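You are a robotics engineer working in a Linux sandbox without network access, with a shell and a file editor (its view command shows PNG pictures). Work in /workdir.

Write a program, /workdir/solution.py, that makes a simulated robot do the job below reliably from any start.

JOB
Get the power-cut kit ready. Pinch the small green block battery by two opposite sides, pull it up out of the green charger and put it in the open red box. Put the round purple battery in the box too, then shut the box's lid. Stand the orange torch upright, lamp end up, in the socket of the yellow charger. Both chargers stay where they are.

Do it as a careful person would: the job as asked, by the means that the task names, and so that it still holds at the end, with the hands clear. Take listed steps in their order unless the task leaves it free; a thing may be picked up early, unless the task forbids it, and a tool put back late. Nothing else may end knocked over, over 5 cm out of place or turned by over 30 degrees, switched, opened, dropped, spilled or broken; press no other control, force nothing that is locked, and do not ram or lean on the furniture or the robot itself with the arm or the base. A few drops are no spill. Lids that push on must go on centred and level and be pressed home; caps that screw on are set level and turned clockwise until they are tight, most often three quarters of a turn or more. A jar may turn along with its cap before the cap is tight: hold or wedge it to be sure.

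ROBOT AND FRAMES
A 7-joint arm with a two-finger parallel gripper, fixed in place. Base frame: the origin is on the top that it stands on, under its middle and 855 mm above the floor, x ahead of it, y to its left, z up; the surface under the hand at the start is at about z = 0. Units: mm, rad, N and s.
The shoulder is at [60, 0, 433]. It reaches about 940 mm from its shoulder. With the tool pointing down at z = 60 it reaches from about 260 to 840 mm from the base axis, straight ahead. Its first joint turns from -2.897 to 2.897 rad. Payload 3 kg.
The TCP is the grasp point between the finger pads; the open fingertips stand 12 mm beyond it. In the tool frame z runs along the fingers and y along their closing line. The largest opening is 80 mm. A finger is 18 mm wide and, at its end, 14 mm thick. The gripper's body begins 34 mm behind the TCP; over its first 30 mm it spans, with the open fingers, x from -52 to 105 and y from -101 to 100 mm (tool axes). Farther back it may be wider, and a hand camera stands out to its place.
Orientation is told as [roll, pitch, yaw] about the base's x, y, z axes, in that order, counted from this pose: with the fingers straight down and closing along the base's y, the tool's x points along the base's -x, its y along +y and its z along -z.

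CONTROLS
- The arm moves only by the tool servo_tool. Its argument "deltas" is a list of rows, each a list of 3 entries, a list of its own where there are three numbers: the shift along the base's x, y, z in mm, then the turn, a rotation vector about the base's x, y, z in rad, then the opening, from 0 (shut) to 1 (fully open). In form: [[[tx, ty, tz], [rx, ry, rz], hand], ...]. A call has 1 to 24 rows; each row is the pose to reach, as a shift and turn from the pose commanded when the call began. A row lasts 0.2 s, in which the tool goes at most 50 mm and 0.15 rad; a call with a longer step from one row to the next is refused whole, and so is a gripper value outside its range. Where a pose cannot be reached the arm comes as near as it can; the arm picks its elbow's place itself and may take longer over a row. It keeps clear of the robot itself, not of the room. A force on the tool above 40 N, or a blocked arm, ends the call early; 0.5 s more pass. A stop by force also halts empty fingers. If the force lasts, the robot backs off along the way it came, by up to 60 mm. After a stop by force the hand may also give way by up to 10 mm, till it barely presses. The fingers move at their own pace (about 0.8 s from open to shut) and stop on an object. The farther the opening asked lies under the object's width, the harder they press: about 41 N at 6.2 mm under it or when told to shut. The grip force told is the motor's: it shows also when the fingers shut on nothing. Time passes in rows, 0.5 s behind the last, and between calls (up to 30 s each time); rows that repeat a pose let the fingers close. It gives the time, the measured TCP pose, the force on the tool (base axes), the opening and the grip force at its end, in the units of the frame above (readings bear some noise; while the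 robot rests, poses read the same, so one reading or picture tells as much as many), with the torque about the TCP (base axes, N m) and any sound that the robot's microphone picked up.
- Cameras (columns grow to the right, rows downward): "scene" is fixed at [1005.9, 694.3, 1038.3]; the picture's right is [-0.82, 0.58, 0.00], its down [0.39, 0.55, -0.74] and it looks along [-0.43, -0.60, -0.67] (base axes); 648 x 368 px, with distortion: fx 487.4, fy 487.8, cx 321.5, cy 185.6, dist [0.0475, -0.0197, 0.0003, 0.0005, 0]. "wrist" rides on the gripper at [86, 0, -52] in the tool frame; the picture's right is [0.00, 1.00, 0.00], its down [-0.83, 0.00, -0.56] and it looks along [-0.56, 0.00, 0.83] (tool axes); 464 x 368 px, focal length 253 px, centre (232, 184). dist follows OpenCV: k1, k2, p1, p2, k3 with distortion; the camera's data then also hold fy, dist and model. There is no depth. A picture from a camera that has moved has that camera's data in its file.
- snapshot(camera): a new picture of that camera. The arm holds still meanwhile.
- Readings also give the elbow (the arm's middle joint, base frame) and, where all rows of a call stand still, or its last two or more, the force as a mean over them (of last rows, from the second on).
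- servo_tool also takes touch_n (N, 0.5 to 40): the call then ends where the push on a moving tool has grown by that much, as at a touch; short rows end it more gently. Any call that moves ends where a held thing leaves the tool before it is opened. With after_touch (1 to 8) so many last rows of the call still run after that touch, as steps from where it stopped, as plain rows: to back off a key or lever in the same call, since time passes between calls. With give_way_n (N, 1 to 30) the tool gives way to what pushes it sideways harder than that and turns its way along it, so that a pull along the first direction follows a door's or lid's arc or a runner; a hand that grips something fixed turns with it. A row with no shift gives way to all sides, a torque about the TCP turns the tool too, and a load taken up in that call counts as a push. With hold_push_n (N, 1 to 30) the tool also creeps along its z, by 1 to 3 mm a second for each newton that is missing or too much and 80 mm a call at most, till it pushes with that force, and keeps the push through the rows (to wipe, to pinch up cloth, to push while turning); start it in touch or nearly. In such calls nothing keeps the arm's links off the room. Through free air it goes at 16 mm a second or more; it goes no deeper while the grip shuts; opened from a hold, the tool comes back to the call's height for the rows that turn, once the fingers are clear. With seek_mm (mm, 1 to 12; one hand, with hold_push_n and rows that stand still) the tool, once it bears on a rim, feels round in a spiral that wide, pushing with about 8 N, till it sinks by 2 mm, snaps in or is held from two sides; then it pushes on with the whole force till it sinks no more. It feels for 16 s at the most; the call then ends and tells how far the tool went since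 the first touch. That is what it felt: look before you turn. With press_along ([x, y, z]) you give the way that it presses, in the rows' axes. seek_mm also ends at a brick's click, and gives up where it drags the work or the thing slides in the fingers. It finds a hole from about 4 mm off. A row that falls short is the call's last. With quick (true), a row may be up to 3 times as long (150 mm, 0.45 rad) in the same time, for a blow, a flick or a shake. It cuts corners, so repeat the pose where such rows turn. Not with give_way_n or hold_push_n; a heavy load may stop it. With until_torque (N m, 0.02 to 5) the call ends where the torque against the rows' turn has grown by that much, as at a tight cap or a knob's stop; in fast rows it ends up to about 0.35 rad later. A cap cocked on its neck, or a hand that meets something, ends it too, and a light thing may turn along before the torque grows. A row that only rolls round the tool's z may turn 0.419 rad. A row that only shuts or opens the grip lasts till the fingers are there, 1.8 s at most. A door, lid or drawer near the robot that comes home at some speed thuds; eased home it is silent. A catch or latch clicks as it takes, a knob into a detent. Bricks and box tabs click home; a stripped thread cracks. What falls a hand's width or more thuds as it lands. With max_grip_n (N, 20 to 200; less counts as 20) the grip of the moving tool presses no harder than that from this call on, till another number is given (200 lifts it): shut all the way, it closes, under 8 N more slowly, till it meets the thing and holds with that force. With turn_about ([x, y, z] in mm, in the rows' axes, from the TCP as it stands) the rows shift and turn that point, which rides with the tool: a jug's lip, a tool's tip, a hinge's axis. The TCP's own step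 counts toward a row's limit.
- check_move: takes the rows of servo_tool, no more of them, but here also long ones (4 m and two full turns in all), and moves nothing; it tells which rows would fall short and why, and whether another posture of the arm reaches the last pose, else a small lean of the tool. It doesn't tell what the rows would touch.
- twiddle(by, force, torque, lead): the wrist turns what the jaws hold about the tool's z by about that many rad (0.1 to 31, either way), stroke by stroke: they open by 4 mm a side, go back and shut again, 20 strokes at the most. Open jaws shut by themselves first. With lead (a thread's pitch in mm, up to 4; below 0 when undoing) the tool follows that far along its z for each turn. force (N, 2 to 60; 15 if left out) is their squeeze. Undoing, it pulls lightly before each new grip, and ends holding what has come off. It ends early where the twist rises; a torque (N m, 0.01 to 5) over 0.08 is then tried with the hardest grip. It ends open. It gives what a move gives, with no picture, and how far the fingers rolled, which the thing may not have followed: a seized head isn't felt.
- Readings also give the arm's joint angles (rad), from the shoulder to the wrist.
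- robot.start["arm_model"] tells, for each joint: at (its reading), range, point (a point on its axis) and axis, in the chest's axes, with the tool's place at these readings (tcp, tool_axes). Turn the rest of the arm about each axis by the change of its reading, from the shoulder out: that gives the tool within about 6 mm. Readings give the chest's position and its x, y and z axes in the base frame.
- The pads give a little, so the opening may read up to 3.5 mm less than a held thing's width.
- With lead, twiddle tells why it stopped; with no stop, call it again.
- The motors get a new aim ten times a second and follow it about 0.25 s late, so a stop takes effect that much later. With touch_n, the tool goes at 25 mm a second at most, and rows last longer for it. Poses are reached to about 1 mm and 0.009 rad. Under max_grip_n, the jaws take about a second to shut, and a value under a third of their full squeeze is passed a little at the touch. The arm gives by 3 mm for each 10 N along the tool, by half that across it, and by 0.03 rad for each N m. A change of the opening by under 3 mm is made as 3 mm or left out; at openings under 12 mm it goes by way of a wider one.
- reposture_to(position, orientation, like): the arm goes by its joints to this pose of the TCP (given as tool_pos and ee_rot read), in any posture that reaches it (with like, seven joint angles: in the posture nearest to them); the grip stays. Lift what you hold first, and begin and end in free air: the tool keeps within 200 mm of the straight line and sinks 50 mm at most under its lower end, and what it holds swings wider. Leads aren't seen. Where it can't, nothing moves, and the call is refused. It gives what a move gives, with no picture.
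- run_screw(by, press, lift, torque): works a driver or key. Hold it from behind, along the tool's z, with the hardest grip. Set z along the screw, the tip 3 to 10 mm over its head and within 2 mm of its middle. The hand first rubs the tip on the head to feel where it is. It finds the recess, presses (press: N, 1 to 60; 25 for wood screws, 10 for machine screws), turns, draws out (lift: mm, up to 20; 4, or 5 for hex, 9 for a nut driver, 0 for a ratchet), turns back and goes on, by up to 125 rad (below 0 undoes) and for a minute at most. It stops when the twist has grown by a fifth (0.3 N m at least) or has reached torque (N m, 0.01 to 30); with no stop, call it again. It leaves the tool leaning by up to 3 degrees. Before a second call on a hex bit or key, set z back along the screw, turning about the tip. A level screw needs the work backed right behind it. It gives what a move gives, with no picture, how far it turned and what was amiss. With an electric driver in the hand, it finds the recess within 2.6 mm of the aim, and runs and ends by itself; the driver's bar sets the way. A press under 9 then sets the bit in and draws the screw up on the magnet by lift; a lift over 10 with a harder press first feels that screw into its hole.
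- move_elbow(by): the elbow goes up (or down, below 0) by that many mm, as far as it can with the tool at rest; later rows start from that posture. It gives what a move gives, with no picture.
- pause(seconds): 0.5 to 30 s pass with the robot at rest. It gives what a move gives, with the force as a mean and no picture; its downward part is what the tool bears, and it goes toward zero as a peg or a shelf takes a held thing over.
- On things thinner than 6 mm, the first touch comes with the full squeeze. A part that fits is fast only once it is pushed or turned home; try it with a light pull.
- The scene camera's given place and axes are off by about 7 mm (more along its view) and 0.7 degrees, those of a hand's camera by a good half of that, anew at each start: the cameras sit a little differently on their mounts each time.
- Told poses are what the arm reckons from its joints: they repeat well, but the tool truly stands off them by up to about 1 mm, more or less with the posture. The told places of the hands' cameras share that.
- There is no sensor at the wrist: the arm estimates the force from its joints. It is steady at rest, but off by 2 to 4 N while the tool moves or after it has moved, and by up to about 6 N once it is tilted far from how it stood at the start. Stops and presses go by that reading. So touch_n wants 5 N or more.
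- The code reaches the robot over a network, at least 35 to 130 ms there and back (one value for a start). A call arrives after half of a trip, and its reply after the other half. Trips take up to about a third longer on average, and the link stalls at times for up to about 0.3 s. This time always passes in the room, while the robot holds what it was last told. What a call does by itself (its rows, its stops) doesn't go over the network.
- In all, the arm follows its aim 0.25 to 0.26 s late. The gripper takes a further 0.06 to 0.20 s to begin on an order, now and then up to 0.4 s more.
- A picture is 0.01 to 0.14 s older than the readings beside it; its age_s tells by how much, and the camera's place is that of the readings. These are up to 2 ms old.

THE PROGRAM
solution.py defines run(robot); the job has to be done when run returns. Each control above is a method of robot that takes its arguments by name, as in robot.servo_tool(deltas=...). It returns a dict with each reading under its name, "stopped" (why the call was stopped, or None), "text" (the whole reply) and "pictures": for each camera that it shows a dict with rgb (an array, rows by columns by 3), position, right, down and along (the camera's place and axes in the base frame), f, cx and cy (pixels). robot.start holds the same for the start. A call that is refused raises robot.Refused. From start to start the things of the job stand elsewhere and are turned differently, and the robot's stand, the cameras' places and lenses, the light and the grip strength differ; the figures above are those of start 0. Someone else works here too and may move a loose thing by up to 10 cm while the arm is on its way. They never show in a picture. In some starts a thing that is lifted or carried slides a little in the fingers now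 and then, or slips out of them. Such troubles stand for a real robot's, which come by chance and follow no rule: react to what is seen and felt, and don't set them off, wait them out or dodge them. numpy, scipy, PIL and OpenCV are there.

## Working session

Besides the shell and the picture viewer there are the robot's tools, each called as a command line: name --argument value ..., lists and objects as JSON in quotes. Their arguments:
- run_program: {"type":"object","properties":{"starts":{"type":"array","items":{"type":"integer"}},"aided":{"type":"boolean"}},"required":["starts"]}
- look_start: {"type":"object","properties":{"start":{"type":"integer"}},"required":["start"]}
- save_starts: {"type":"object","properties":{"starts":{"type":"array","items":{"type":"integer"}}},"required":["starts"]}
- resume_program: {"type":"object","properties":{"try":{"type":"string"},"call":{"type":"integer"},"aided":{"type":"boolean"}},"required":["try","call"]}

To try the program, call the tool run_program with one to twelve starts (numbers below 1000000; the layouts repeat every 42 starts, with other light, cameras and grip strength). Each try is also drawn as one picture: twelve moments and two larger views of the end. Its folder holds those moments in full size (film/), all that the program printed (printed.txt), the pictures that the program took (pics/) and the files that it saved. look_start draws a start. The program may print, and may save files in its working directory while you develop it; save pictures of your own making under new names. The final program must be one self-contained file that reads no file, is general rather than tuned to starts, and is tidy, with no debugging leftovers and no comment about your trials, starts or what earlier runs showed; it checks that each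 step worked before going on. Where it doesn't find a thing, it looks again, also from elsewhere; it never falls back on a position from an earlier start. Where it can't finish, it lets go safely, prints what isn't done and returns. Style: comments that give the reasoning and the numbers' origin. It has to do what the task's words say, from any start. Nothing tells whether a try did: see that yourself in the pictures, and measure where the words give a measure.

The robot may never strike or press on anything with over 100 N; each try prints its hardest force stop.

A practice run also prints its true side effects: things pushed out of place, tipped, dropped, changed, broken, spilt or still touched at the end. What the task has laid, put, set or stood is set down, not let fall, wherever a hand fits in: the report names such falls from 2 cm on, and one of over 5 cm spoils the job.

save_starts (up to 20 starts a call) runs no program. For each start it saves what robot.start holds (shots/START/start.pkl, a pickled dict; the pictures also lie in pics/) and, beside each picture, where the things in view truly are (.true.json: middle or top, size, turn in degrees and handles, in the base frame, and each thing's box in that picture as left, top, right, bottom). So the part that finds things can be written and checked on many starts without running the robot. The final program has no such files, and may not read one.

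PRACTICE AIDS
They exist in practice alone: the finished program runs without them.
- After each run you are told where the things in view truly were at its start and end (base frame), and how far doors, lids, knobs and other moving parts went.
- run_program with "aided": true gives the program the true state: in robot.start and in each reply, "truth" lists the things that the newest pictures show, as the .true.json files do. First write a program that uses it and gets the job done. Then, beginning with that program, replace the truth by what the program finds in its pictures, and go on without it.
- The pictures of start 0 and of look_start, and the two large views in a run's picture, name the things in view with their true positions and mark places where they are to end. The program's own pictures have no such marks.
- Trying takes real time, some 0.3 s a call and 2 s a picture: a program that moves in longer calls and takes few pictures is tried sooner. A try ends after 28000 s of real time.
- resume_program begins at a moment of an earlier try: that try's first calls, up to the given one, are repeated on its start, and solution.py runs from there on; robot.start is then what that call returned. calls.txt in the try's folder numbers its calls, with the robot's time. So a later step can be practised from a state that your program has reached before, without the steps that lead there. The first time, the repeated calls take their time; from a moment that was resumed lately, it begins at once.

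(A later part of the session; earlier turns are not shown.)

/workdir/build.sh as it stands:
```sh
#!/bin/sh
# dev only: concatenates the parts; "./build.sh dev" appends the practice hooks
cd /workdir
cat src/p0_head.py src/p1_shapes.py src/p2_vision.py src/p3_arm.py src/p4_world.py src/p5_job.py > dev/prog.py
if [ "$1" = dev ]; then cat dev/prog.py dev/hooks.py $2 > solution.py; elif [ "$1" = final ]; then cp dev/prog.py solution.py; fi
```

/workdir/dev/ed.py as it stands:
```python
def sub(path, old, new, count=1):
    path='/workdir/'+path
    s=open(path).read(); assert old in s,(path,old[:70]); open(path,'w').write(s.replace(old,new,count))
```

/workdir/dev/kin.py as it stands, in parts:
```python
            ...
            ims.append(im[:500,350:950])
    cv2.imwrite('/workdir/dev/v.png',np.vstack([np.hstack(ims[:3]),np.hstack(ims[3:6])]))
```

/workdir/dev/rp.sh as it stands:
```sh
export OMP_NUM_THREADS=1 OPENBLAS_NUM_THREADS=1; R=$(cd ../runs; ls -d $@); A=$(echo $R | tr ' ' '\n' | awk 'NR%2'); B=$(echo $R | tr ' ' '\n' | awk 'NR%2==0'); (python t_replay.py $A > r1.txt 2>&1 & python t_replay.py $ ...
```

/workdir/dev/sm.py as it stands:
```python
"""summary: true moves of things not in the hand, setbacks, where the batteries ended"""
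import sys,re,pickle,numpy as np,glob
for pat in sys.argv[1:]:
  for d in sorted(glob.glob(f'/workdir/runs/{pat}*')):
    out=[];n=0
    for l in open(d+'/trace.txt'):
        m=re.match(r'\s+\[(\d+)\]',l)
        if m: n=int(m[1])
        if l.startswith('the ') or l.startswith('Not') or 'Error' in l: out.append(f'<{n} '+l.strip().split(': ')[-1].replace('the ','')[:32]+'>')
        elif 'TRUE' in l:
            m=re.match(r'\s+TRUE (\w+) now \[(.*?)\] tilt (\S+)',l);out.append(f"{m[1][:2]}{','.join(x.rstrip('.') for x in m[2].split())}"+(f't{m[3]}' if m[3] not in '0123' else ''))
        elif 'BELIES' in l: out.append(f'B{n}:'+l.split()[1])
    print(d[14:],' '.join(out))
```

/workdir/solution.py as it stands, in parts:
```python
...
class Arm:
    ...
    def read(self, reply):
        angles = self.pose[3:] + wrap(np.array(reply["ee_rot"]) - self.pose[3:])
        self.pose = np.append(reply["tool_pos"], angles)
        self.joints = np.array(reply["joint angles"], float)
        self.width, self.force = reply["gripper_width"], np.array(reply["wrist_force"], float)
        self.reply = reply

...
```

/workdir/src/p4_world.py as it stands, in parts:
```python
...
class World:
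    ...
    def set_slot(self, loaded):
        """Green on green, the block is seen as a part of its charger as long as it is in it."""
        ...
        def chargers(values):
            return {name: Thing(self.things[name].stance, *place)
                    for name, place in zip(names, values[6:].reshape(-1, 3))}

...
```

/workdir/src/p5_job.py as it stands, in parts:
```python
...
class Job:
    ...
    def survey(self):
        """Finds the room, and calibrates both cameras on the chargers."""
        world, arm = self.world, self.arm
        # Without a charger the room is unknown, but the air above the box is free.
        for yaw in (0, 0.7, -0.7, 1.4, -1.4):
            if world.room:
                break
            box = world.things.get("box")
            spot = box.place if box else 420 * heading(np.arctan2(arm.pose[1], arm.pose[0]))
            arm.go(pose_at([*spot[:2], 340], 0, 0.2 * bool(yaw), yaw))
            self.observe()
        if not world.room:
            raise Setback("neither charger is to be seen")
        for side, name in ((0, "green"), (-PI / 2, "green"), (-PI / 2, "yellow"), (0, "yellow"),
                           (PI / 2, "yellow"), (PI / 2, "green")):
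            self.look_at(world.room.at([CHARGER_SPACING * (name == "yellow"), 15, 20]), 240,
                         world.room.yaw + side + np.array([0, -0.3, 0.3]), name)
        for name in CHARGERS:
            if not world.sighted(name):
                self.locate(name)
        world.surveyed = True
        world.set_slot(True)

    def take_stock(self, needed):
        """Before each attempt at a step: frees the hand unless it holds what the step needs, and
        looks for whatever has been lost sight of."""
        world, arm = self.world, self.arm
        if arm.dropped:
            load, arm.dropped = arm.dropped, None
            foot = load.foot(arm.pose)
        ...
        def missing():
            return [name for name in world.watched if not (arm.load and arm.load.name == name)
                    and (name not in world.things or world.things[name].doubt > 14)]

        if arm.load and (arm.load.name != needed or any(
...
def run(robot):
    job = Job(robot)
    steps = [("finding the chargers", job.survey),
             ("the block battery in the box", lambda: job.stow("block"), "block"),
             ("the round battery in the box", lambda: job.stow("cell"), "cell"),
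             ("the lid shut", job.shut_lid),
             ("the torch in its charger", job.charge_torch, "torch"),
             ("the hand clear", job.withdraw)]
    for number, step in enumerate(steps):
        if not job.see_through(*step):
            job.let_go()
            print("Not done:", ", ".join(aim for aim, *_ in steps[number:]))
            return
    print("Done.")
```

```bash
cd /workdir; python dev/sm.py 018 | cut -c1-900; awk '/slipped out/{f=1} f' runs/018_start21/trace.txt | grep -v "scene:" | cut -c1-150 | head -120
```

```text
018_start0 <27 arm finds no free way> to702,81,136 bl440,-59,96 ce487,22,76t14 <121 torch has slipped out of fingers> to721,26,86t19 B122:orange to755,-25,22t87 to710,50,137 to701,3,131 <153 torch lay on its side and has to> to794,-223,162 to791,-220,99
018_start10 bl390,-33,96 <63 cell has slipped out of fingers> ce594,-56,16t8 <75 cell has slipped out of fingers> ce591,-54,16t9 <88 cell has slipped out of fingers> ce584,-49,16 ce320,-17,70t5 ce321,-20,20t9 to739,-220,163
018_start21 bl462,-74,96 ce445,30,65t11 <105 torch has slipped out of fingers> to771,-105,87t7 to772,-116,87t16 to617,-170,22t87 gr547,-219,17 to660,-50,33t95 <132 torch lay on its side and has to> to662,-32,24t87 <155 torch lay on its side and has to> to689,50,136 to701,44,132t4 <181 torch lay on its side and has to> <189 torch lies elsewhere than planne> to791,-224,163 to791,-220,99
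018_start28 bl432,28,97t4 ce445,-33,72t18 to840,-219,164
018_start37 B10:yellow <20 arm finds no free way> to701,40,136 bl428,27,96 ce651,-181,16t84 <70 cell lies elsewhere than planned> ce527,9,67t84 to789,-220,163
018_start40 bl340,0,96 B47:purple <48 cell lies elsewhere than planned> ce444,17,68 to789,-219,163
018_start5 B28:yellow B31:green bl597,-221,88 <44 arm finds no free way> <45 arm was blocked; commanded pose > <45 arm finds no free way> bl468,-246,63 <52 arm was blocked; commanded pose > <53 arm was blocked (hand on somethi> <72 arm was blocked (hand on somethi> <98 arm finds no free way> bl468,-241,63 B118:red bl465,-244,58 <134 arm finds no free way> bl469,-242,63 <164 block lies elsewhere than planne> B175:red <194 arm finds no free way> B214:red <226 block lies elsewhere than planne> B237:red B248:red <249 block lies elsewhere than planne> <262 fingers met something on way dow> B273:red <288 fingers met something on way dow> B299:red <314 fingers met something on way dow> bl550,-41,96 <347 box stands elsewhere than planne> <350 box stands elsewhere than planne> <353 box stands elsewhere than planne> <356 box stands elsewhere than planne> <359 box stands elsewhere than planne> <362
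018_start7 bl397,-22,96 <54 arm finds no free way> <69 arm finds no free way> ce651,-82,35 ce652,-85,16t9 ce450,-59,68t9 to791,-222,164
the torch in its charger: the torch has slipped out of the fingers
      TRUE torch now [ 771. -105.   87.] tilt 7 (was [736.  70. 121.])
      TRUE torch now [ 772. -116.   87.] tilt 16 (was [ 771. -105.   87.])
   [107] wrist: yellow(1.1,0.2,-0) d2
   [108] t171 [ 768 -210  215] [0.   0.25 0.53] q[ 0.   1.1 -0.5  1.1  0.3  1.3 -0.9] w0.0 F[-1.  0. -2.]  
      TRUE torch now [ 617. -170.   22.] tilt 87 (was [ 772. -116.   87.])
      TRUE green now [ 547. -219.   17.] tilt 0 (was [ 550. -220.   17.])
   [110] wrist: yellow(1.6,0.7,-0) d3; torch(1.1,1.2,-105) d3 lying
   [111] t174 [ 768 -210  215] [0.   0.25 0.52] q[ 0.   1.1 -0.5  1.1  0.3  1.3 -0.9] w52.4 F[-1. -0. -2.]  
   [112] t176 [ 635 -107   67] [-0.    0.    1.31] q[ 0.   0.8 -0.2  2.   0.3  0.4 -1.7] w52.4 F[-0. -1. -2.]  
   [114] wrist: 
   [115] t178 [ 635 -105   65] [-0.    0.    1.31] q[ 0.   0.8 -0.2  2.   0.3  0.4 -1.7] w52.4 F[-1.  0. -1.]  
   [116] t181 [ 634 -107   19] [-0.    0.    1.31] q[ 0.   0.9 -0.2  1.9  0.4  0.3 -1.7] w52.4 F[-1.  0. -0.]  
   [117] t182 [ 634 -107   19] [0.  0.  1.3] q[ 0.   0.9 -0.2  1.9  0.4  0.3 -1.7] w33.4 F[-0. -0. -1.]  
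   [118] t184 [ 634 -107   53] [0.01 0.   1.31] q[ 0.   0.8 -0.2  2.   0.3  0.4 -1.7] w33.4 F[-0.  0. -3.]  
        load sunk 0.0 axis [-0.259 -0.964  0.065] centre [ 617.8 -168.7   55.9] true (617.0, -170.0, 56.0, 0, 87)
   [120] wrist: 
   [121] t188 [767 -99  65] [0.01 0.   1.31] q[ 0.   1.1 -0.2  1.4  0.3  0.7 -1.6] w33.4 F[-0.  0. -3.]  
   [122] t192 [ 711 -144   58] [ 0.   -0.    0.27] q[ 0.1  1.  -0.4  1.6  0.6  0.6 -0.8] w33.3 F[-2.  0. -3.]  
   [123] t197 [ 655 -187   49] [ 0.01  0.   -0.78] q[ 0.2  1.  -0.5  1.8  0.8  0.6 -0. ] w33.3 F[ 0.  0. -3.]  
   [124] t200 [ 674 -114   39] [ 0.    0.02 -1.36] q[ 0.4  1.1 -0.6  1.7  0.9  0.6  0.6] w33.3 F[-1. -2. -0.]  
      TRUE torch now [660. -50.  33.] tilt 95 (was [ 617. -170.   56.])
        load sunk 0.0 axis [-0.215  0.973  0.084] centre [659.7 -51.1  43.3] true (660.0, -50.0, 33.0, 0, 95)
   [126] wrist: yellow(5.7,-2.2,2) d14
   [127] t201 [ 674 -114   39] [ 0.01  0.   -1.36] q[ 0.4  1.1 -0.6  1.7  0.9  0.6  0.6] w33.3 F[-0. -1. -0.]  
   [128] t204 [ 674 -114   19] [ 0.    0.   -1.36] q[ 0.4  1.1 -0.6  1.7  1.   0.6  0.6] w33.3 F[-1.  0. -0.]  the row's line, as far along as the too
   [129] t205 [ 674 -114   19] [ 0.   -0.01 -1.37] q[ 0.4  1.1 -0.6  1.7  1.   0.6  0.6] w52.4 F[-0. -0. -0.]  
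   [130] t207 [ 674 -113   87] [ 0.   -0.01 -1.37] q[ 0.4  1.  -0.6  1.8  0.9  0.7  0.7] w52.4 F[-1. -0. -2.]  
   [132] wrist: yellow(3.4,-1.4,2) d13; torch(0.6,-1.5,102) d18 lying
the torch in its charger: the torch lay on its side and has to be taken anew
   [133] t209 [ 791 -190  160] [ 0.    0.25 -1.57] q[ 0.   1.2 -0.6  1.   0.8  1.2  0.9] w52.4 F[-1.  1. -2.]  
   [135] wrist: yellow(0.9,0.8,0) d2; torch(-0.5,1.0,102) d18 lying
   [136] t214 [662 -61  66] [ 0.    0.   -1.36] q[ 0.5  1.  -0.6  1.8  0.9  0.6  0.7] w52.4 F[-0. -1.  0.]  
   [138] wrist: torch(0.6,-1.9,102) d2 lying
   [139] t215 [664 -62  66] [ 0.    0.   -1.36] q[ 0.5  1.  -0.6  1.8  0.9  0.6  0.7] w52.4 F[ 1. -1. -0.]  
   [140] t219 [663 -62  19] [ 0.   -0.   -1.36] q[ 0.5  1.1 -0.5  1.8  1.   0.6  0.7] w52.4 F[-1.  0.  0.]  
   [141] t220 [663 -61  19] [ 0.   -0.   -1.36] q[ 0.5  1.1 -0.5  1.8  1.   0.6  0.7] w33.3 F[-1.  1.  1.]  
   [142] t222 [663 -61  54] [ 0.   -0.   -1.36] q[ 0.5  1.  -0.6  1.8  0.9  0.6  0.7] w32.7 F[-0. -0. -3.]  
        load sunk 0.0 axis [-0.207  0.976  0.065] centre [661.4 -51.8  56.1] true (661.0, -51.0, 39.0, 0, 87)
   [144] wrist: 
   [145] t227 [664 -49  48] [ 0.  -0.  -0.5] q[ 0.4  0.9 -0.4  1.8  0.8  0.5 -0.1] w32.7 F[-0.  0. -2.]  
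   [146] t231 [665 -35  43] [ 0.   -0.    0.37] q[ 0.3  0.9 -0.3  1.9  0.6  0.5 -0.8] w32.7 F[-1. -1. -3.]  
   [147] t235 [665 -21  38] [0.   0.   1.24] q[ 0.1  0.9 -0.2  1.9  0.3  0.4 -1.5] w32.7 F[-0. -0. -2.]  
      TRUE torch now [662. -32.  24.] tilt 87 (was [661. -51.  39.])
        load sunk 0.0 axis [-0.326 -0.943  0.068] centre [661.8 -29.8  40.7] true (662.0, -32.0, 24.0, 0, 87)
   [149] wrist: 
   [150] t236 [664 -22  38] [0.   0.   1.24] q[ 0.1  0.9 -0.2  1.9  0.3  0.4 -1.5] w32.7 F[-0.  0. -3.]  
   [151] t238 [665 -22  36] [0.   0.   1.24] q[ 0.1  0.9 -0.2  1.9  0.3  0.4 -1.5] w32.7 F[-1. -0. -0.]  the row's line, as far along as the tool got 
   [152] t239 [664 -22  36] [0.   0.   1.24] q[ 0.1  0.9 -0.2  1.9  0.3  0.4 -1.5] w51.8 F[-1. -0. -0.]  
   [153] t240 [665 -22 104] [0.   0.   1.24] q[ 0.2  0.7 -0.2  1.9  0.3  0.5 -1.5] w51.8 F[-1. -0. -1.]  
   [155] wrist: 
the torch in its charger: the torch lay on its side and has to be taken anew
   [156] t244 [ 791 -154  155] [0.   0.59 1.57] q[ 0.3  1.1 -0.5  1.3 -0.2  0.8 -1.5] w51.8 F[-0. -1. -1.]  
   [158] wrist: yellow(1.2,0.6,0) d2
   [159] t247 [ 791 -154  155] [0.   0.59 1.57] q[ 0.3  1.1 -0.5  1.3 -0.2  0.8 -1.5] w79.6 F[ 0. -1. -1.]  
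   [160] t251 [ 714 -129  118] [-0.    0.35 -0.17] q[ 0.2  1.1 -0.5  1.3  0.5  1.3 -0.2] w79.6 F[-1. -1. -0.]  
   [161] t255 [ 636 -105   80] [ 0.    0.1  -1.91] q[ 0.5  0.9 -0.6  1.9  1.1  0.7  1. ] w79.6 F[-0. -1. -1.]  
   [163] wrist: torch(1.3,2.7,-109) d13 lying
   [164] t257 [ 637 -104   81] [ 0.    0.1  -1.91] q[ 0.5  0.9 -0.6  1.9  1.1  0.7  1. ] w79.6 F[-0.  0. -1.]  
   [165] t260 [638 -99  26] [-0.01  0.1  -1.9 ] q[ 0.4  1.  -0.6  1.8  1.1  0.6  1. ] w79.6 F[-1.  0. -0.]  
   [166] t262 [638 -99  26] [-0.01  0.1  -1.9 ] q[ 0.4  1.  -0.6  1.8  1.1  0.6  1. ] w51.3 F[-1.  0.  0.]  
   [167] t264 [639 -99  60] [-0.01  0.09 -1.9 ] q[ 0.4  1.  -0.6  1.9  1.1  0.7  1. ] w51.3 F[-1.  0. -4.]  
   [168] t268 [646 -75 134] [ 0.   -0.4  -1.91] q[ 0.9  1.1 -1.   1.9  0.7  0.8  1.5] w51.3 F[-0. -1. -2.]  
   [169] t272 [666 -22 189] [ 0.   -0.91 -1.91] q[ 1.1  1.3 -1.1  1.6  0.3  1.2  1.8] w51.3 F[-0. -3. -2.]  
   [170] t276 [689  50 208] [ 0.   -1.4  -1.91] q[ 0.9  1.6 -1.2  1.   0.1  1.8  2. ] w51.3 F[-0. -3. -4.]  
      TRUE torch now [689.  50. 136.] tilt 0 (was [660. -32.  22.])
        load sunk -0.6 axis [0.009 0.055 0.998] centre [688.5  45.8 135.7] true (689.0, 49.0, 136.0, 0, 0)
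   [172] wrist: 
   [173] t279 [702  39 203] [-0.06 -1.35 -1.55] q[ 1.2  1.6 -1.2  1.5  0.1  1.3  1.9] w51.3 F[-0. -4. -4.]  
      TRUE torch now [701.  44. 132.] tilt 4 (was [689.  49. 136.])
        load sunk -0.4 axis [ 0.003 -0.014  1.   ] centre [701.3  40.4 131. ] true (701.0, 44.0, 132.0, 0, 4)
   [175] wrist: 
   [176] t280 [700  40 203] [-0.03 -1.36 -1.59] q[ 1.2  1.6 -1.2  1.4  0.1  1.3  1.9] w51.3 F[ 0. -3. -3.]  
   [177] t284 [702  39 158] [-0.03 -1.36 -1.58] q[ 1.1  1.6 -1.2  1.4  0.1  1.3  1.9] w51.3 F[-0. -3. -1.]  the row's line, as far along as the tool g
   [178] t285 [702  39 158] [-0.03 -1.36 -1.58] q[ 1.1  1.6 -1.2  1.4  0.1  1.3  1.9] w80.0 F[-0. -3. -0.]  
   [179] t287 [702  39 226] [-0.03 -1.36 -1.58] q[ 1.2  1.5 -1.2  1.5  0.   1.3  1.9] w80.0 F[-1. -3. -1.]  
   [181] wrist: 
the torch in its charger: the torch lay on its side and has to be taken anew
   [182] t290 [701  39 316] [-0.03 -1.36 -1.58] q[ 1.2  1.4 -1.3  1.6 -0.   1.3  1.8] w80.0 F[-1. -4. -1.]  
   [183] t293 [ 791 -190  160] [ 0.    0.25 -1.56] q[-0.   1.1 -0.5  1.   0.8  1.2  0.9] w80.0 F[-0.  0. -1.]  
   [185] wrist: yellow(1.1,0.8,0) d2
   [186] t297 [704  46 228] [ 0.   -0.15 -1.84] q[ 0.8  0.8 -0.8  1.8  0.5  0.9  1.6] w80.0 F[-1. -1. -1.]  
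   [187] t298 [704  46 203] [-0.   -0.15 -1.83] q[ 0.8  0.8 -0.8  1.8  0.6  0.9  1.6] w80.0 F[ 0. -0. -0.]  
   [189] wrist: box(-1.6,-1.5,-0) d7 down; yellow(2.5,-3.6,1) d3; torch(0.3,0.9,0) d2
the torch in its charger: the torch lies elsewhere than planned
   [190] t300 [704  46 228] [-0.   -0.15 -1.83] q[ 0.8  0.8 -0.8  1.8  0.5  0.9  1.6] w80.0 F[-0. -1. -1.]  
   [191] t303 [ 796 -194  161] [ 0.    0.26 -2.09] q[ 0.1  1.1 -0.6  1.2  0.9  1.   1.4] w80.0 F[ 0.  0. -1.]  
   [193] wrist: yellow(1.0,0.9,0) d2
   [194] t306 [703  54 228] [ 0.   -0.15 -1.83] q[ 0.8  0.8 -0.8  1.8  0.5  0.9  1.6] w80.0 F[ 0. -1. -0.]  
   [195] t308 [703  54 203] [ 0.   -0.15 -1.83] q[ 0.8  0.8 -0.8  1.8  0.6  0.9  1.6] w80.0 F[-2. -2.  0.]  
   [197] wrist: box(-1.5,-1.6,0) d6 down; yellow(2.5,-3.7,0) d3; torch(0.5,1.2,0) d2
   [198] t309 [704  54 203] [ 0.   -0.15 -1.83] q[ 0.8  0.8 -0.8  1.8  0.6  0.9  1.6] w80.0 F[-1. -1.  0.]  
   [199] t313 [702  48 152] [ 0.   -0.15 -1.83] q[ 0.8  0.9 -0.7  1.8  0.6  0.8  1.6] w80.0 F[-1. -2. -0.]  
   [200] t315 [701  48 152] [ 0.01 -0.15 -1.83] q[ 0.8  0.9 -0.7  1.8  0.6  0.8  1.6] w51.4 F[-0. -2. -1.]  
   [201] t316 [701  48 186] [ 0.   -0.15 -1.83] q[ 0.8  0.9 -0.8  1.8  0.6  0.9  1.6] w51.4 F[-1. -0. -3.]  
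        load sunk 1.4 axis [0.007 0.008 1.   ] centre [701.5  46.3 118.7] true (701.0, 46.0, 120.0, 0, 0)
   [203] wrist: box(-1.9,-1.6,0) d8 down; yellow(2.1,-3.5,-0) d3
   [204] t320 [ 755 -115  186] [ 0.01 -0.14 -1.83] q[ 0.5  1.  -0.8  1.5  0.6  0.9  1.4] w51.4 F[-1.  0. -2.]  
   [205] t321 [ 764 -139  230] [ 0.   -0.14 -1.83] q[ 0.4  1.  -0.8  1.4  0.6  1.   1.4] w51.4 F[-1.  0. -3.]  
   [206] t323 [ 791 -224  229] [ 0.01 -0.13 -1.83] q[ 0.2  1.1 -0.8  1.2  0.6  1.1  1.3] w51.4 F[-0.  0. -3.]  
      TRUE torch now [ 791. -224.  163.] tilt 1 (was [701.  46. 120.])
        load sunk 1.3 axis [-0.003 -0.008  1.   ] centre [ 791.7 -224.3  161.6] true (791.0, -224.0, 163.0, 0, 1)
   [208] wrist: yellow(1.2,0.5,0) d3
   [209] t325 [ 791 -220  229] [ 0.01 -0.14 -1.83] q[ 0.2  1.1 -0.8  1.2  0.6  1.1  1.3] w51.4 F[ 0. -1. -2.]  
   [210] t329 [ 791 -219  165] [ 0.01 -0.14 -1.84] q[ 0.2  1.2 -0.7  1.1  0.6  1.   1.3] w51.4 F[-0.  0. -1.]  the row's line, as far along as the too
   [211] t331 [ 791 -219  165] [ 0.01 -0.14 -1.84] q[ 0.2  1.2 -0.7  1.1  0.6  1.   1.3] w80.0 F[-0. -1. -0.]  
   [212] t332 [ 791 -219  233] [ 0.01 -0.14 -1.84] q[ 0.2  1.1 -0.7  1.2  0.6  1.1  1.3] w80.0 F[-0. -0. -1.]  
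   [213] t334 [ 791 -137  275] [ 0.   -0.1  -1.57] q[ 0.3  0.9 -0.7  1.3  0.5  1.1  1.2] w80.0 F[-1. -1. -1.]  
      TRUE torch now [ 791. -220.   99.] tilt 0 (was [ 791. -224.  163.])
   [215] wrist: yellow(1.0,-0.6,0) d3; torch(0.2,-0.0,0) d3
   [216] t338 [497 -28 288] [ 0.    0.6  -0.53] q[ 0.4  0.2 -0.6  2.2  0.3  1.4  0.2] w80.0 F[-2.  0. -2.]  
   [218] wrist: box(0.1,-0.2,0) d3 down
Done.
cpu 45
```

```bash
cd /workdir; cat > /tmp/e.py <<'EOF'
import sys; sys.path.insert(0,'/workdir/dev')
from ed import sub
J='src/p5_job.py'
sub(J,'''        """Finds the room, and calibrates both cameras on the chargers."""''',
'''        """Finds the room, calibrates both cameras on the chargers, and looks at the rest."""''')
sub(J,'''        world.surveyed = True
        world.set_slot(True)

    def take_stock(self, needed):
        """Before each attempt at a step: frees the hand unless it holds what the step needs, and
        looks for whatever has been lost sight of."""
''','''        world.surveyed = True
        world.set_slot(True)
        # A vague place makes for a large obstacle, and there is little room on the table.
        self.take_stock(None, 5)

    def take_stock(self, needed, doubt=14):
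        """Before each attempt at a step: frees the hand unless it holds what the step needs, and
        looks at whatever has been lost sight of or is in more than that doubt."""
''')
sub(J,'''world.things[name].doubt > 14)]
''','''world.things[name].doubt > doubt)]
''')
EOF
python /tmp/e.py; ./build.sh; sed -n '/def survey/,/# Taking and putting/p' src/p5_job.py
```

```text
    def survey(self):
        """Finds the room, calibrates both cameras on the chargers, and looks at the rest."""
        world, arm = self.world, self.arm
        # Without a charger the room is unknown, but the air above the box is free.
        for yaw in (0, 0.7, -0.7, 1.4, -1.4):
            if world.room:
                break
            box = world.things.get("box")
            spot = box.place if box else 420 * heading(np.arctan2(arm.pose[1], arm.pose[0]))
            arm.go(pose_at([*spot[:2], 340], 0, 0.2 * bool(yaw), yaw))
            self.observe()
        if not world.room:
            raise Setback("neither charger is to be seen")
        for side, name in ((0, "green"), (-PI / 2, "green"), (-PI / 2, "yellow"), (0, "yellow"),
                           (PI / 2, "yellow"), (PI / 2, "green")):
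            self.look_at(world.room.at([CHARGER_SPACING * (name == "yellow"), 15, 20]), 240,
                         world.room.yaw + side + np.array([0, -0.3, 0.3]), name)
        for name in CHARGERS:
            if not world.sighted(name):
                self.locate(name)
        world.surveyed = True
        world.set_slot(True)
        # A vague place makes for a large obstacle, and there is little room on the table.
        self.take_stock(None, 5)

    def take_stock(self, needed, doubt=14):
        """Before each attempt at a step: frees the hand unless it holds what the step needs, and
        looks at whatever has been lost sight of or is in more than that doubt."""
        world, arm = self.world, self.arm
        if arm.dropped:
            load, arm.dropped = arm.dropped, None
            foot = load.foot(arm.pose)
            self.fallen[load.name] = load.thing(arm.pose).origin[2]
            world.things[load.name] = Thing(load.stance, *foot[:2], 0).lost()
            if load.name == "block" and world.floor_at("block", foot[:2]) == SOCKET_FLOOR:
                world.set_slot(True)
            self.observe()

        def missing():
            return [name for name in world.watched if not (arm.load and arm.load.name == name)
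                    and (name not in world.things or world.things[name].doubt > doubt)]

        if arm.load and (arm.load.name != needed or any(
                world.things[name].doubt == LOST for name in missing())):
            self.set_aside()
        for name in world.watched:
            if not arm.load and name in missing():
                self.locate(name)

    # Taking and putting
```

```bash
cd /workdir; cat > /tmp/e.py <<'EOF'
import sys; sys.path.insert(0,'/workdir/dev')
from ed import sub
J='src/p5_job.py'
sub(J,'''        """Finds the room, calibrates both cameras on the chargers, and looks at the rest."""''',
'''        """Finds the room, and calibrates both cameras on the chargers."""''')
sub(J,'''        # A vague place makes for a large obstacle, and there is little room on the table.
        self.take_stock(None, 5)
''','')
sub(J,'''    steps = [("finding the chargers", job.survey),
''','''    steps = [("finding the chargers", job.survey),
             # To 5 mm, since a vague place makes for a large obstacle on a crowded table.
             ("finding the other things", lambda: job.take_stock(None, 5)),
''')
EOF
python /tmp/e.py; ./build.sh; cd dev; sh fall.sh > /tmp/fall.txt 2>&1; cut -c1-150 /tmp/fall.txt
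```

```text
Still running in the background as job /tmp/bash_jobs.1000/218f48bd59d3 (pid 4032).
```

```bash
cut -c1-150 /tmp/fall.txt
```

```text
0 OK  159s 123c 48p sw6 dev10 cpu22 [269. 160.]   
1 OK  153s 116c 48p sw2 dev7 cpu26 [483. 146.]   
2 OK  164s 118c 48p sw4 dev5 cpu27 [380. 146.]   
3 OK  153s 113c 48p sw2 dev5 cpu24 [273. 146.]   
4 OK  192s 128c 48p sw5 dev7 cpu25 [338. 131.]   
5 OK  193s 124c 48p sw1 dev7 cpu34 [358. 146.]   
6 OK  163s 120c 48p sw1 dev2 cpu21 [285. 146.]   
7 OK  166s 118c 48p sw3 dev7 cpu24 [313. 202.]   
8 OK  206s 137c 52p sw4 dev147 cpu34 [423. 276.]  ['draw[-0. -1.]'] NOWAY
9 OK  163s 119c 48p sw2 dev1 cpu37 [418. 146.]   
10 OK  172s 122c 48p sw1 dev1 cpu24 [225. 134.]   
11 OK  158s 113c 48p sw1 dev4 cpu25 [372. 242.]   
12 OK  179s 125c 50p sw3 dev14 cpu43 [324. 146.]   
13 OK  175s 125c 50p sw1 dev1 cpu24 [432. 146.]   
14 OK  168s 118c 48p sw1 dev3 cpu28 [434. 146.]   
15 OK  171s 123c 50p sw1 dev14 cpu24 [450. 146.]   
16 OK  172s 128c 50p sw2 dev8 cpu23 [435. 146.] [('unreached', 95)]  
17 OK  167s 114c 48p sw1 dev1 cpu25 [357. 146.]   
18 OK  174s 121c 48p sw4 dev11 cpu37 [368. 146.]   
19 OK  152s 111c 48p sw1 dev1 cpu24 [286. 146.]   
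20 OK  177s 126c 48p sw7 dev17 cpu26 [295. 146.]   
21 OK  156s 115c 50p sw0 dev0 cpu26 [420. 146.]   
22 OK  176s 121c 46p sw1 dev2 cpu32 [317. 206.]   
23 OK  178s 122c 50p sw2 dev7 cpu27 [439. 146.]   
24 OK  171s 124c 48p sw3 dev9 cpu24 [310. 200.]   
25 OK  151s 111c 48p sw0 dev0 cpu26 [271. 146.]   
26 OK  200s 145c 56p sw6 dev12 cpu29 [701. 166.]  ['aside:torch'] NOWAY
27 OK  144s 112c 48p sw2 dev0 cpu23 [316. 204.]   
28 OK  176s 124c 50p sw0 dev0 cpu49 [458. 146.]   
29 OK  204s 144c 56p sw5 dev6 cpu28 [508. 131.]  ['aside:torch'] NOWAY
30 OK  182s 127c 48p sw4 dev15 cpu51 [486. 146.]   
31 OK  198s 130c 48p sw7 dev11 cpu69 [298. 146.]   
32 OK  197s 130c 50p sw6 dev241 cpu53 [413. 146.]   
33 OK  199s 141c 56p sw4 dev17 cpu45 [705. 146.]  ['aside:torch'] NOWAY
34 OK  161s 115c 48p sw1 dev3 cpu26 [418. 146.]   
35 OK  181s 126c 48p sw4 dev10 cpu22 [401. 146.]   
36 OK  173s 123c 50p sw3 dev12 cpu33 [464. 146.]   
37 OK  187s 137c 56p sw1 dev2 cpu33 [720. 348.]  ['aside:torch'] NOWAY
38 OK  206s 134c 48p sw11 dev85 cpu79 [458. 146.] [('unreached', 51)]  
39 OK  207s 146c 56p sw5 dev18 cpu33 [718. 146.]  ['aside:torch'] NOWAY
40 OK  156s 112c 48p sw1 dev1 cpu25 [359. 146.]   
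41 OK  157s 114c 48p sw2 dev7 cpu29 [489. 146.]   
```

```bash
cd /workdir; rm -rf src_v7; cp -r src src_v7; ./build.sh dev; python -c "import ast;ast.parse(open('solution.py').read())"
```

```text
(no output)
```

run_program --starts '[5,428,436,446,458,422,432,449,452,455,450,425]' --aided true

```text
start 5: the program ran to its end; ended at 224 s after 123 calls; force stops 0; side effects: none; picture: runs/019_start5/film.png
truly, at the start (base frame, mm): charged spare battery middle [600.0, -220.0, 38.0], turned 180.0 degrees; lunch box middle [524.0, 34.0, 22.0], turned -71.0 degrees; torch battery middle [747.0, 2.0, 16.0], turned -94.0 degrees; second lunch box lid middle [630.0, 70.0, 110.0], turned to 105.0 degrees (shut 0.0, open 105.0); orange torch middle [909.0, 3.0, 86.0], turned 168.0 degrees; torch charger cradle top [840.0, -220.0, 13.0], turned 180.0 degrees
truly, at the end (base frame, mm): lunch box middle [524.0, 34.0, 22.0], turned -71.0 degrees; second lunch box lid middle [522.0, 33.0, 67.0], turned to -0.0 degrees (shut 0.0, open 105.0); orange torch middle [841.0, -220.0, 99.0], turned 123.0 degrees; torch charger cradle top [840.0, -220.0, 13.0], turned -180.0 degrees; spares cabinet bulbs drawer middle [569.0, -293.0, 375.0], slid to 0.0 (shut 0.0, open 120.0); spares cabinet tape drawer middle [456.0, -293.0, 375.0], slid to 0.0 (shut 0.0, open 120.0); spares cabinet plugs drawer middle [569.0, -293.0, 443.0], slid to 0.0 (shut 0.0, open 120.0); battery charger middle [599.0, -203.0, 17.0], turned 179.0 degrees; spares cabinet hooks drawer middle [456.0, -293.0, 443.0], slid to 0.0 (shut 0.0, open 120.0); spares cabinet glides drawer middle [569.0, -293.0, 511.0], slid to 0.0 (shut 0.0, open 120.0); spares cabinet washers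 drawer middle [343.0, -293.0, 375.0], slid to 0.0 (shut 0.0, open 120.0); spares cabinet knobs drawer middle [456.0, -293.0, 511.0], slid to -0.0 (shut 0.0, open 120.0); spares cabinet found keys drawer middle [343.0, -293.0, 443.0], slid to 0.0 (shut 0.0, open 120.0); battery charger plug middle [520.0, -388.0, 125.0], turned 180.0 degrees; spares cabinet torch cells drawer middle [456.0, -293.0, 579.0], slid to 0.0 (shut 0.0, open 120.0); spares cabinet valve caps drawer middle [343.0, -293.0, 511.0], slid to 0.0 (shut 0.0, open 120.0)
truly, parts that move: second lunch box lid turns from 0 (shut) to 105 (open) degrees: 105 at the start, -0 to 105 on the way, -0 at the end; spares cabinet bulbs drawer slides from 0 (shut) to 120 (open) mm: 0 at the start, 0 to 0 on the way, 0 at the end; spares cabinet tape drawer slides from 0 (shut) to 120 (open) mm: 0 at the start, 0 to 0 on the way, 0 at the end; spares cabinet hooks drawer slides from 0 (shut) to 120 (open) mm: 0 at the start, 0 to 0 on the way, 0 at the end; spares cabinet washers drawer slides from 0 (shut) to 120 (open) mm: 0 at the start, 0 to 0 on the way, 0 at the end; spares cabinet knobs drawer slides from 0 (shut) to 120 (open) mm: -0 at the start, -0 to -0 on the way, -0 at the end; spares cabinet plugs drawer slides from 0 (shut) to 120 (open) mm: 0 at the start, 0 to 0 on the way, 0 at the end; spares cabinet found keys drawer slides from 0 (shut) to 120 (open) mm: 0 at the start, 0 to 0 on the way, 0 at the end
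Done.
cpu 40

start 428: the program ran to its end; ended at 251 s after 140 calls; force stops 1, the hardest at 40 N; side effects: none; picture: runs/019_start428/film.png
truly, at the start (base frame, mm): charged spare battery middle [550.0, -220.0, 38.0], turned -180.0 degrees; lunch box middle [462.0, 39.0, 22.0], turned -70.0 degrees; torch battery middle [614.0, -36.0, 16.0], turned -44.0 degrees; second lunch box lid middle [567.0, 77.0, 110.0], turned to 105.0 degrees (shut 0.0, open 105.0); orange torch middle [809.0, 69.0, 86.0], turned 11.0 degrees; torch charger cradle top [790.0, -220.0, 13.0], turned -180.0 degrees; spares cabinet bulbs drawer middle [520.0, -293.0, 375.0], slid to 0.0 (shut 0.0, open 120.0); spares cabinet plugs drawer middle [520.0, -293.0, 443.0], slid to 0.0 (shut 0.0, open 120.0); spares cabinet glides drawer middle [520.0, -293.0, 511.0], slid to 0.0 (shut 0.0, open 120.0); torch charger middle [790.0, -203.0, 17.0], turned -180.0 degrees; spares cabinet pen cells drawer middle [520.0, -293.0, 579.0], slid to 0.0 (shut 0.0, open 120.0); battery charger middle [550.0, -203.0, 17.0], turned -180.0 degrees; spares cabinet hooks drawer middle [407.0, -293.0, 443.0], slid to 0.0 (shut 0.0, open 120.0); torch charger plug middle [710.0, -388.0, 125.0], turned -180.0 degrees; spares cabinet knobs drawer middle [407.0, -293.0, 511.0], slid to -0.0 (shut 0.0, open 120.0); torch charger cord middle [737.0, -335.0, 22.0]
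truly, at the end (base frame, mm): lunch box middle [424.0, 25.0, 22.0], turned -70.0 degrees; second lunch box lid middle [421.0, 24.0, 67.0], turned to -0.0 degrees (shut 0.0, open 105.0); orange torch middle [791.0, -220.0, 99.0], turned -34.0 degrees; torch charger cradle top [790.0, -220.0, 13.0], turned -180.0 degrees; spares cabinet bulbs drawer middle [520.0, -293.0, 375.0], slid to 0.0 (shut 0.0, open 120.0); spares cabinet tape drawer middle [407.0, -293.0, 375.0], slid to 0.0 (shut 0.0, open 120.0); spares cabinet plugs drawer middle [520.0, -293.0, 443.0], slid to 0.0 (shut 0.0, open 120.0); spares cabinet hooks drawer middle [407.0, -293.0, 443.0], slid to 0.0 (shut 0.0, open 120.0); battery charger middle [550.0, -203.0, 17.0], turned -180.0 degrees; spares cabinet washers drawer middle [294.0, -293.0, 375.0], slid to 0.0 (shut 0.0, open 120.0); spares cabinet glides drawer middle [520.0, -293.0, 511.0], slid to 0.0 (shut 0.0, open 120.0); spares cabinet knobs drawer middle [407.0, -293.0, 511.0], slid to -0.0 (shut 0.0, open 120.0); spares cabinet found keys drawer middle [294.0, -293.0, 443.0], slid to 0.0 (shut 0.0, open 120.0); spares cabinet valve caps drawer middle [294.0, -293.0, 511.0], slid to 0.0 (shut 0.0, open 120.0); spares cabinet pen cells drawer middle [520.0, -293.0, 579.0], slid to 0.0 (shut 0.0, open 120.0); battery charger plug middle [470.0, -388.0, 125.0], turned -180.0 degrees
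truly, parts that move: second lunch box lid turns from 0 (shut) to 105 (open) degrees: 105 at the start, -0 to 105 on the way, -0 at the end; spares cabinet bulbs drawer slides from 0 (shut) to 120 (open) mm: 0 at the start, 0 to 0 on the way, 0 at the end; spares cabinet plugs drawer slides from 0 (shut) to 120 (open) mm: 0 at the start, 0 to 0 on the way, 0 at the end; spares cabinet glides drawer slides from 0 (shut) to 120 (open) mm: 0 at the start, 0 to 0 on the way, 0 at the end; spares cabinet pen cells drawer slides from 0 (shut) to 120 (open) mm: 0 at the start, 0 to 0 on the way, 0 at the end; spares cabinet hooks drawer slides from 0 (shut) to 120 (open) mm: 0 at the start, 0 to 0 on the way, 0 at the end; spares cabinet knobs drawer slides from 0 (shut) to 120 (open) mm: -0 at the start, -0 to -0 on the way, -0 at the end; spares cabinet tape drawer slides from 0 (shut) to 120 (open) mm: 0 at the start, 0 to 0 on the way, 0 at the end
the round battery in the box: the arm finds no free way
Done.
cpu 38

start 436: the program ran to its end; ended at 215 s after 140 calls; force stops 0; side effects: none; picture: runs/019_start436/film.png
truly, at the start (base frame, mm): charged spare battery middle [600.0, -220.0, 38.0], turned -180.0 degrees; lunch box middle [473.0, -51.0, 22.0], turned -176.0 degrees; torch battery middle [710.0, -107.0, 16.0], turned -140.0 degrees; second lunch box lid middle [480.0, -163.0, 110.0], turned to 105.0 degrees (shut 0.0, open 105.0); orange torch middle [781.0, 84.0, 86.0], turned -107.0 degrees; torch charger cradle top [840.0, -220.0, 13.0], turned -180.0 degrees
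truly, at the end (base frame, mm): lunch box middle [473.0, -51.0, 22.0], turned -176.0 degrees; second lunch box lid middle [473.0, -48.0, 67.0], turned to -0.0 degrees (shut 0.0, open 105.0); orange torch middle [841.0, -220.0, 99.0], turned -31.0 degrees; torch charger cradle top [840.0, -220.0, 13.0], turned -180.0 degrees; spares cabinet plugs drawer middle [570.0, -293.0, 443.0], slid to 0.0 (shut 0.0, open 120.0); spares cabinet hooks drawer middle [457.0, -293.0, 443.0], slid to 0.0 (shut 0.0, open 120.0); spares cabinet washers drawer middle [344.0, -293.0, 375.0], slid to 0.0 (shut 0.0, open 120.0); battery charger middle [600.0, -203.0, 17.0], turned 180.0 degrees; spares cabinet glides drawer middle [570.0, -293.0, 511.0], slid to 0.0 (shut 0.0, open 120.0); spares cabinet knobs drawer middle [457.0, -293.0, 511.0], slid to -0.0 (shut 0.0, open 120.0); spares cabinet found keys drawer middle [344.0, -293.0, 443.0], slid to 0.0 (shut 0.0, open 120.0); battery charger plug middle [520.0, -388.0, 125.0], turned -180.0 degrees; spares cabinet valve caps drawer middle [344.0, -293.0, 511.0], slid to 0.0 (shut 0.0, open 120.0); spares cabinet pen cells drawer middle [570.0, -293.0, 579.0], slid to 0.0 (shut 0.0, open 120.0); spares cabinet torch cells drawer middle [457.0, -293.0, 579.0], slid to 0.0 (shut 0.0, open 120.0); spares cabinet odd bits drawer middle [231.0, -293.0, 375.0], slid to 0.0 (shut 0.0, open 120.0)
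truly, parts that move: second lunch box lid turns from 0 (shut) to 105 (open) degrees: 105 at the start, -0 to 105 on the way, -0 at the end; spares cabinet bulbs drawer slides from 0 (shut) to 120 (open) mm: 0 at the start, 0 to 0 on the way, 0 at the end; spares cabinet plugs drawer slides from 0 (shut) to 120 (open) mm: 0 at the start, 0 to 0 on the way, 0 at the end; spares cabinet tape drawer slides from 0 (shut) to 120 (open) mm: 0 at the start, 0 to 0 on the way, 0 at the end; spares cabinet hooks drawer slides from 0 (shut) to 120 (open) mm: 0 at the start, 0 to 0 on the way, 0 at the end; spares cabinet glides drawer slides from 0 (shut) to 120 (open) mm: 0 at the start, 0 to 0 on the way, 0 at the end; spares cabinet pen cells drawer slides from 0 (shut) to 120 (open) mm: 0 at the start, 0 to 0 on the way, 0 at the end; spares cabinet washers drawer slides from 0 (shut) to 120 (open) mm: 0 at the start, 0 to 0 on the way, 0 at the end
the round battery in the box: the cell has slipped out of the fingers
Done.
cpu 32

start 446: the program ran to its end; ended at 253 s after 151 calls; force stops 0; side effects: none; picture: runs/019_start446/film.png
truly, at the start (base frame, mm): charged spare battery middle [600.0, -170.0, 38.0], turned 180.0 degrees; lunch box middle [492.0, 100.0, 22.0], turned -83.0 degrees; torch battery middle [818.0, -36.0, 16.0], turned -88.0 degrees; second lunch box lid middle [603.0, 114.0, 110.0], turned to 105.0 degrees (shut 0.0, open 105.0); orange torch middle [899.0, -23.0, 86.0], turned 24.0 degrees; torch charger cradle top [840.0, -170.0, 13.0], turned 180.0 degrees; spares cabinet tape drawer middle [456.0, -243.0, 375.0], slid to 0.0 (shut 0.0, open 120.0); spares cabinet washers drawer middle [343.0, -243.0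, 375.0], slid to 0.0 (shut 0.0, open 120.0); spares cabinet hooks drawer middle [456.0, -243.0, 443.0], slid to 0.0 (shut 0.0, open 120.0); spares cabinet found keys drawer middle [343.0, -243.0, 443.0], slid to 0.0 (shut 0.0, open 120.0); spares cabinet bulbs drawer middle [569.0, -243.0, 375.0], slid to 0.0 (shut 0.0, open 120.0); spares cabinet odd bits drawer middle [230.0, -243.0, 375.0], slid to 0.0 (shut 0.0, open 120.0); spares cabinet plugs drawer middle [569.0, -243.0, 443.0], slid to 0.0 (shut 0.0, open 120.0); spares cabinet to mend drawer middle [230.0, -243.0, 443.0], slid to 0.0 (shut 0.0, open 120.0); battery charger plug middle [520.0, -338.0, 125.0], turned 180.0 degrees; battery charger middle [600.0, -153.0, 17.0], turned 180.0 degrees
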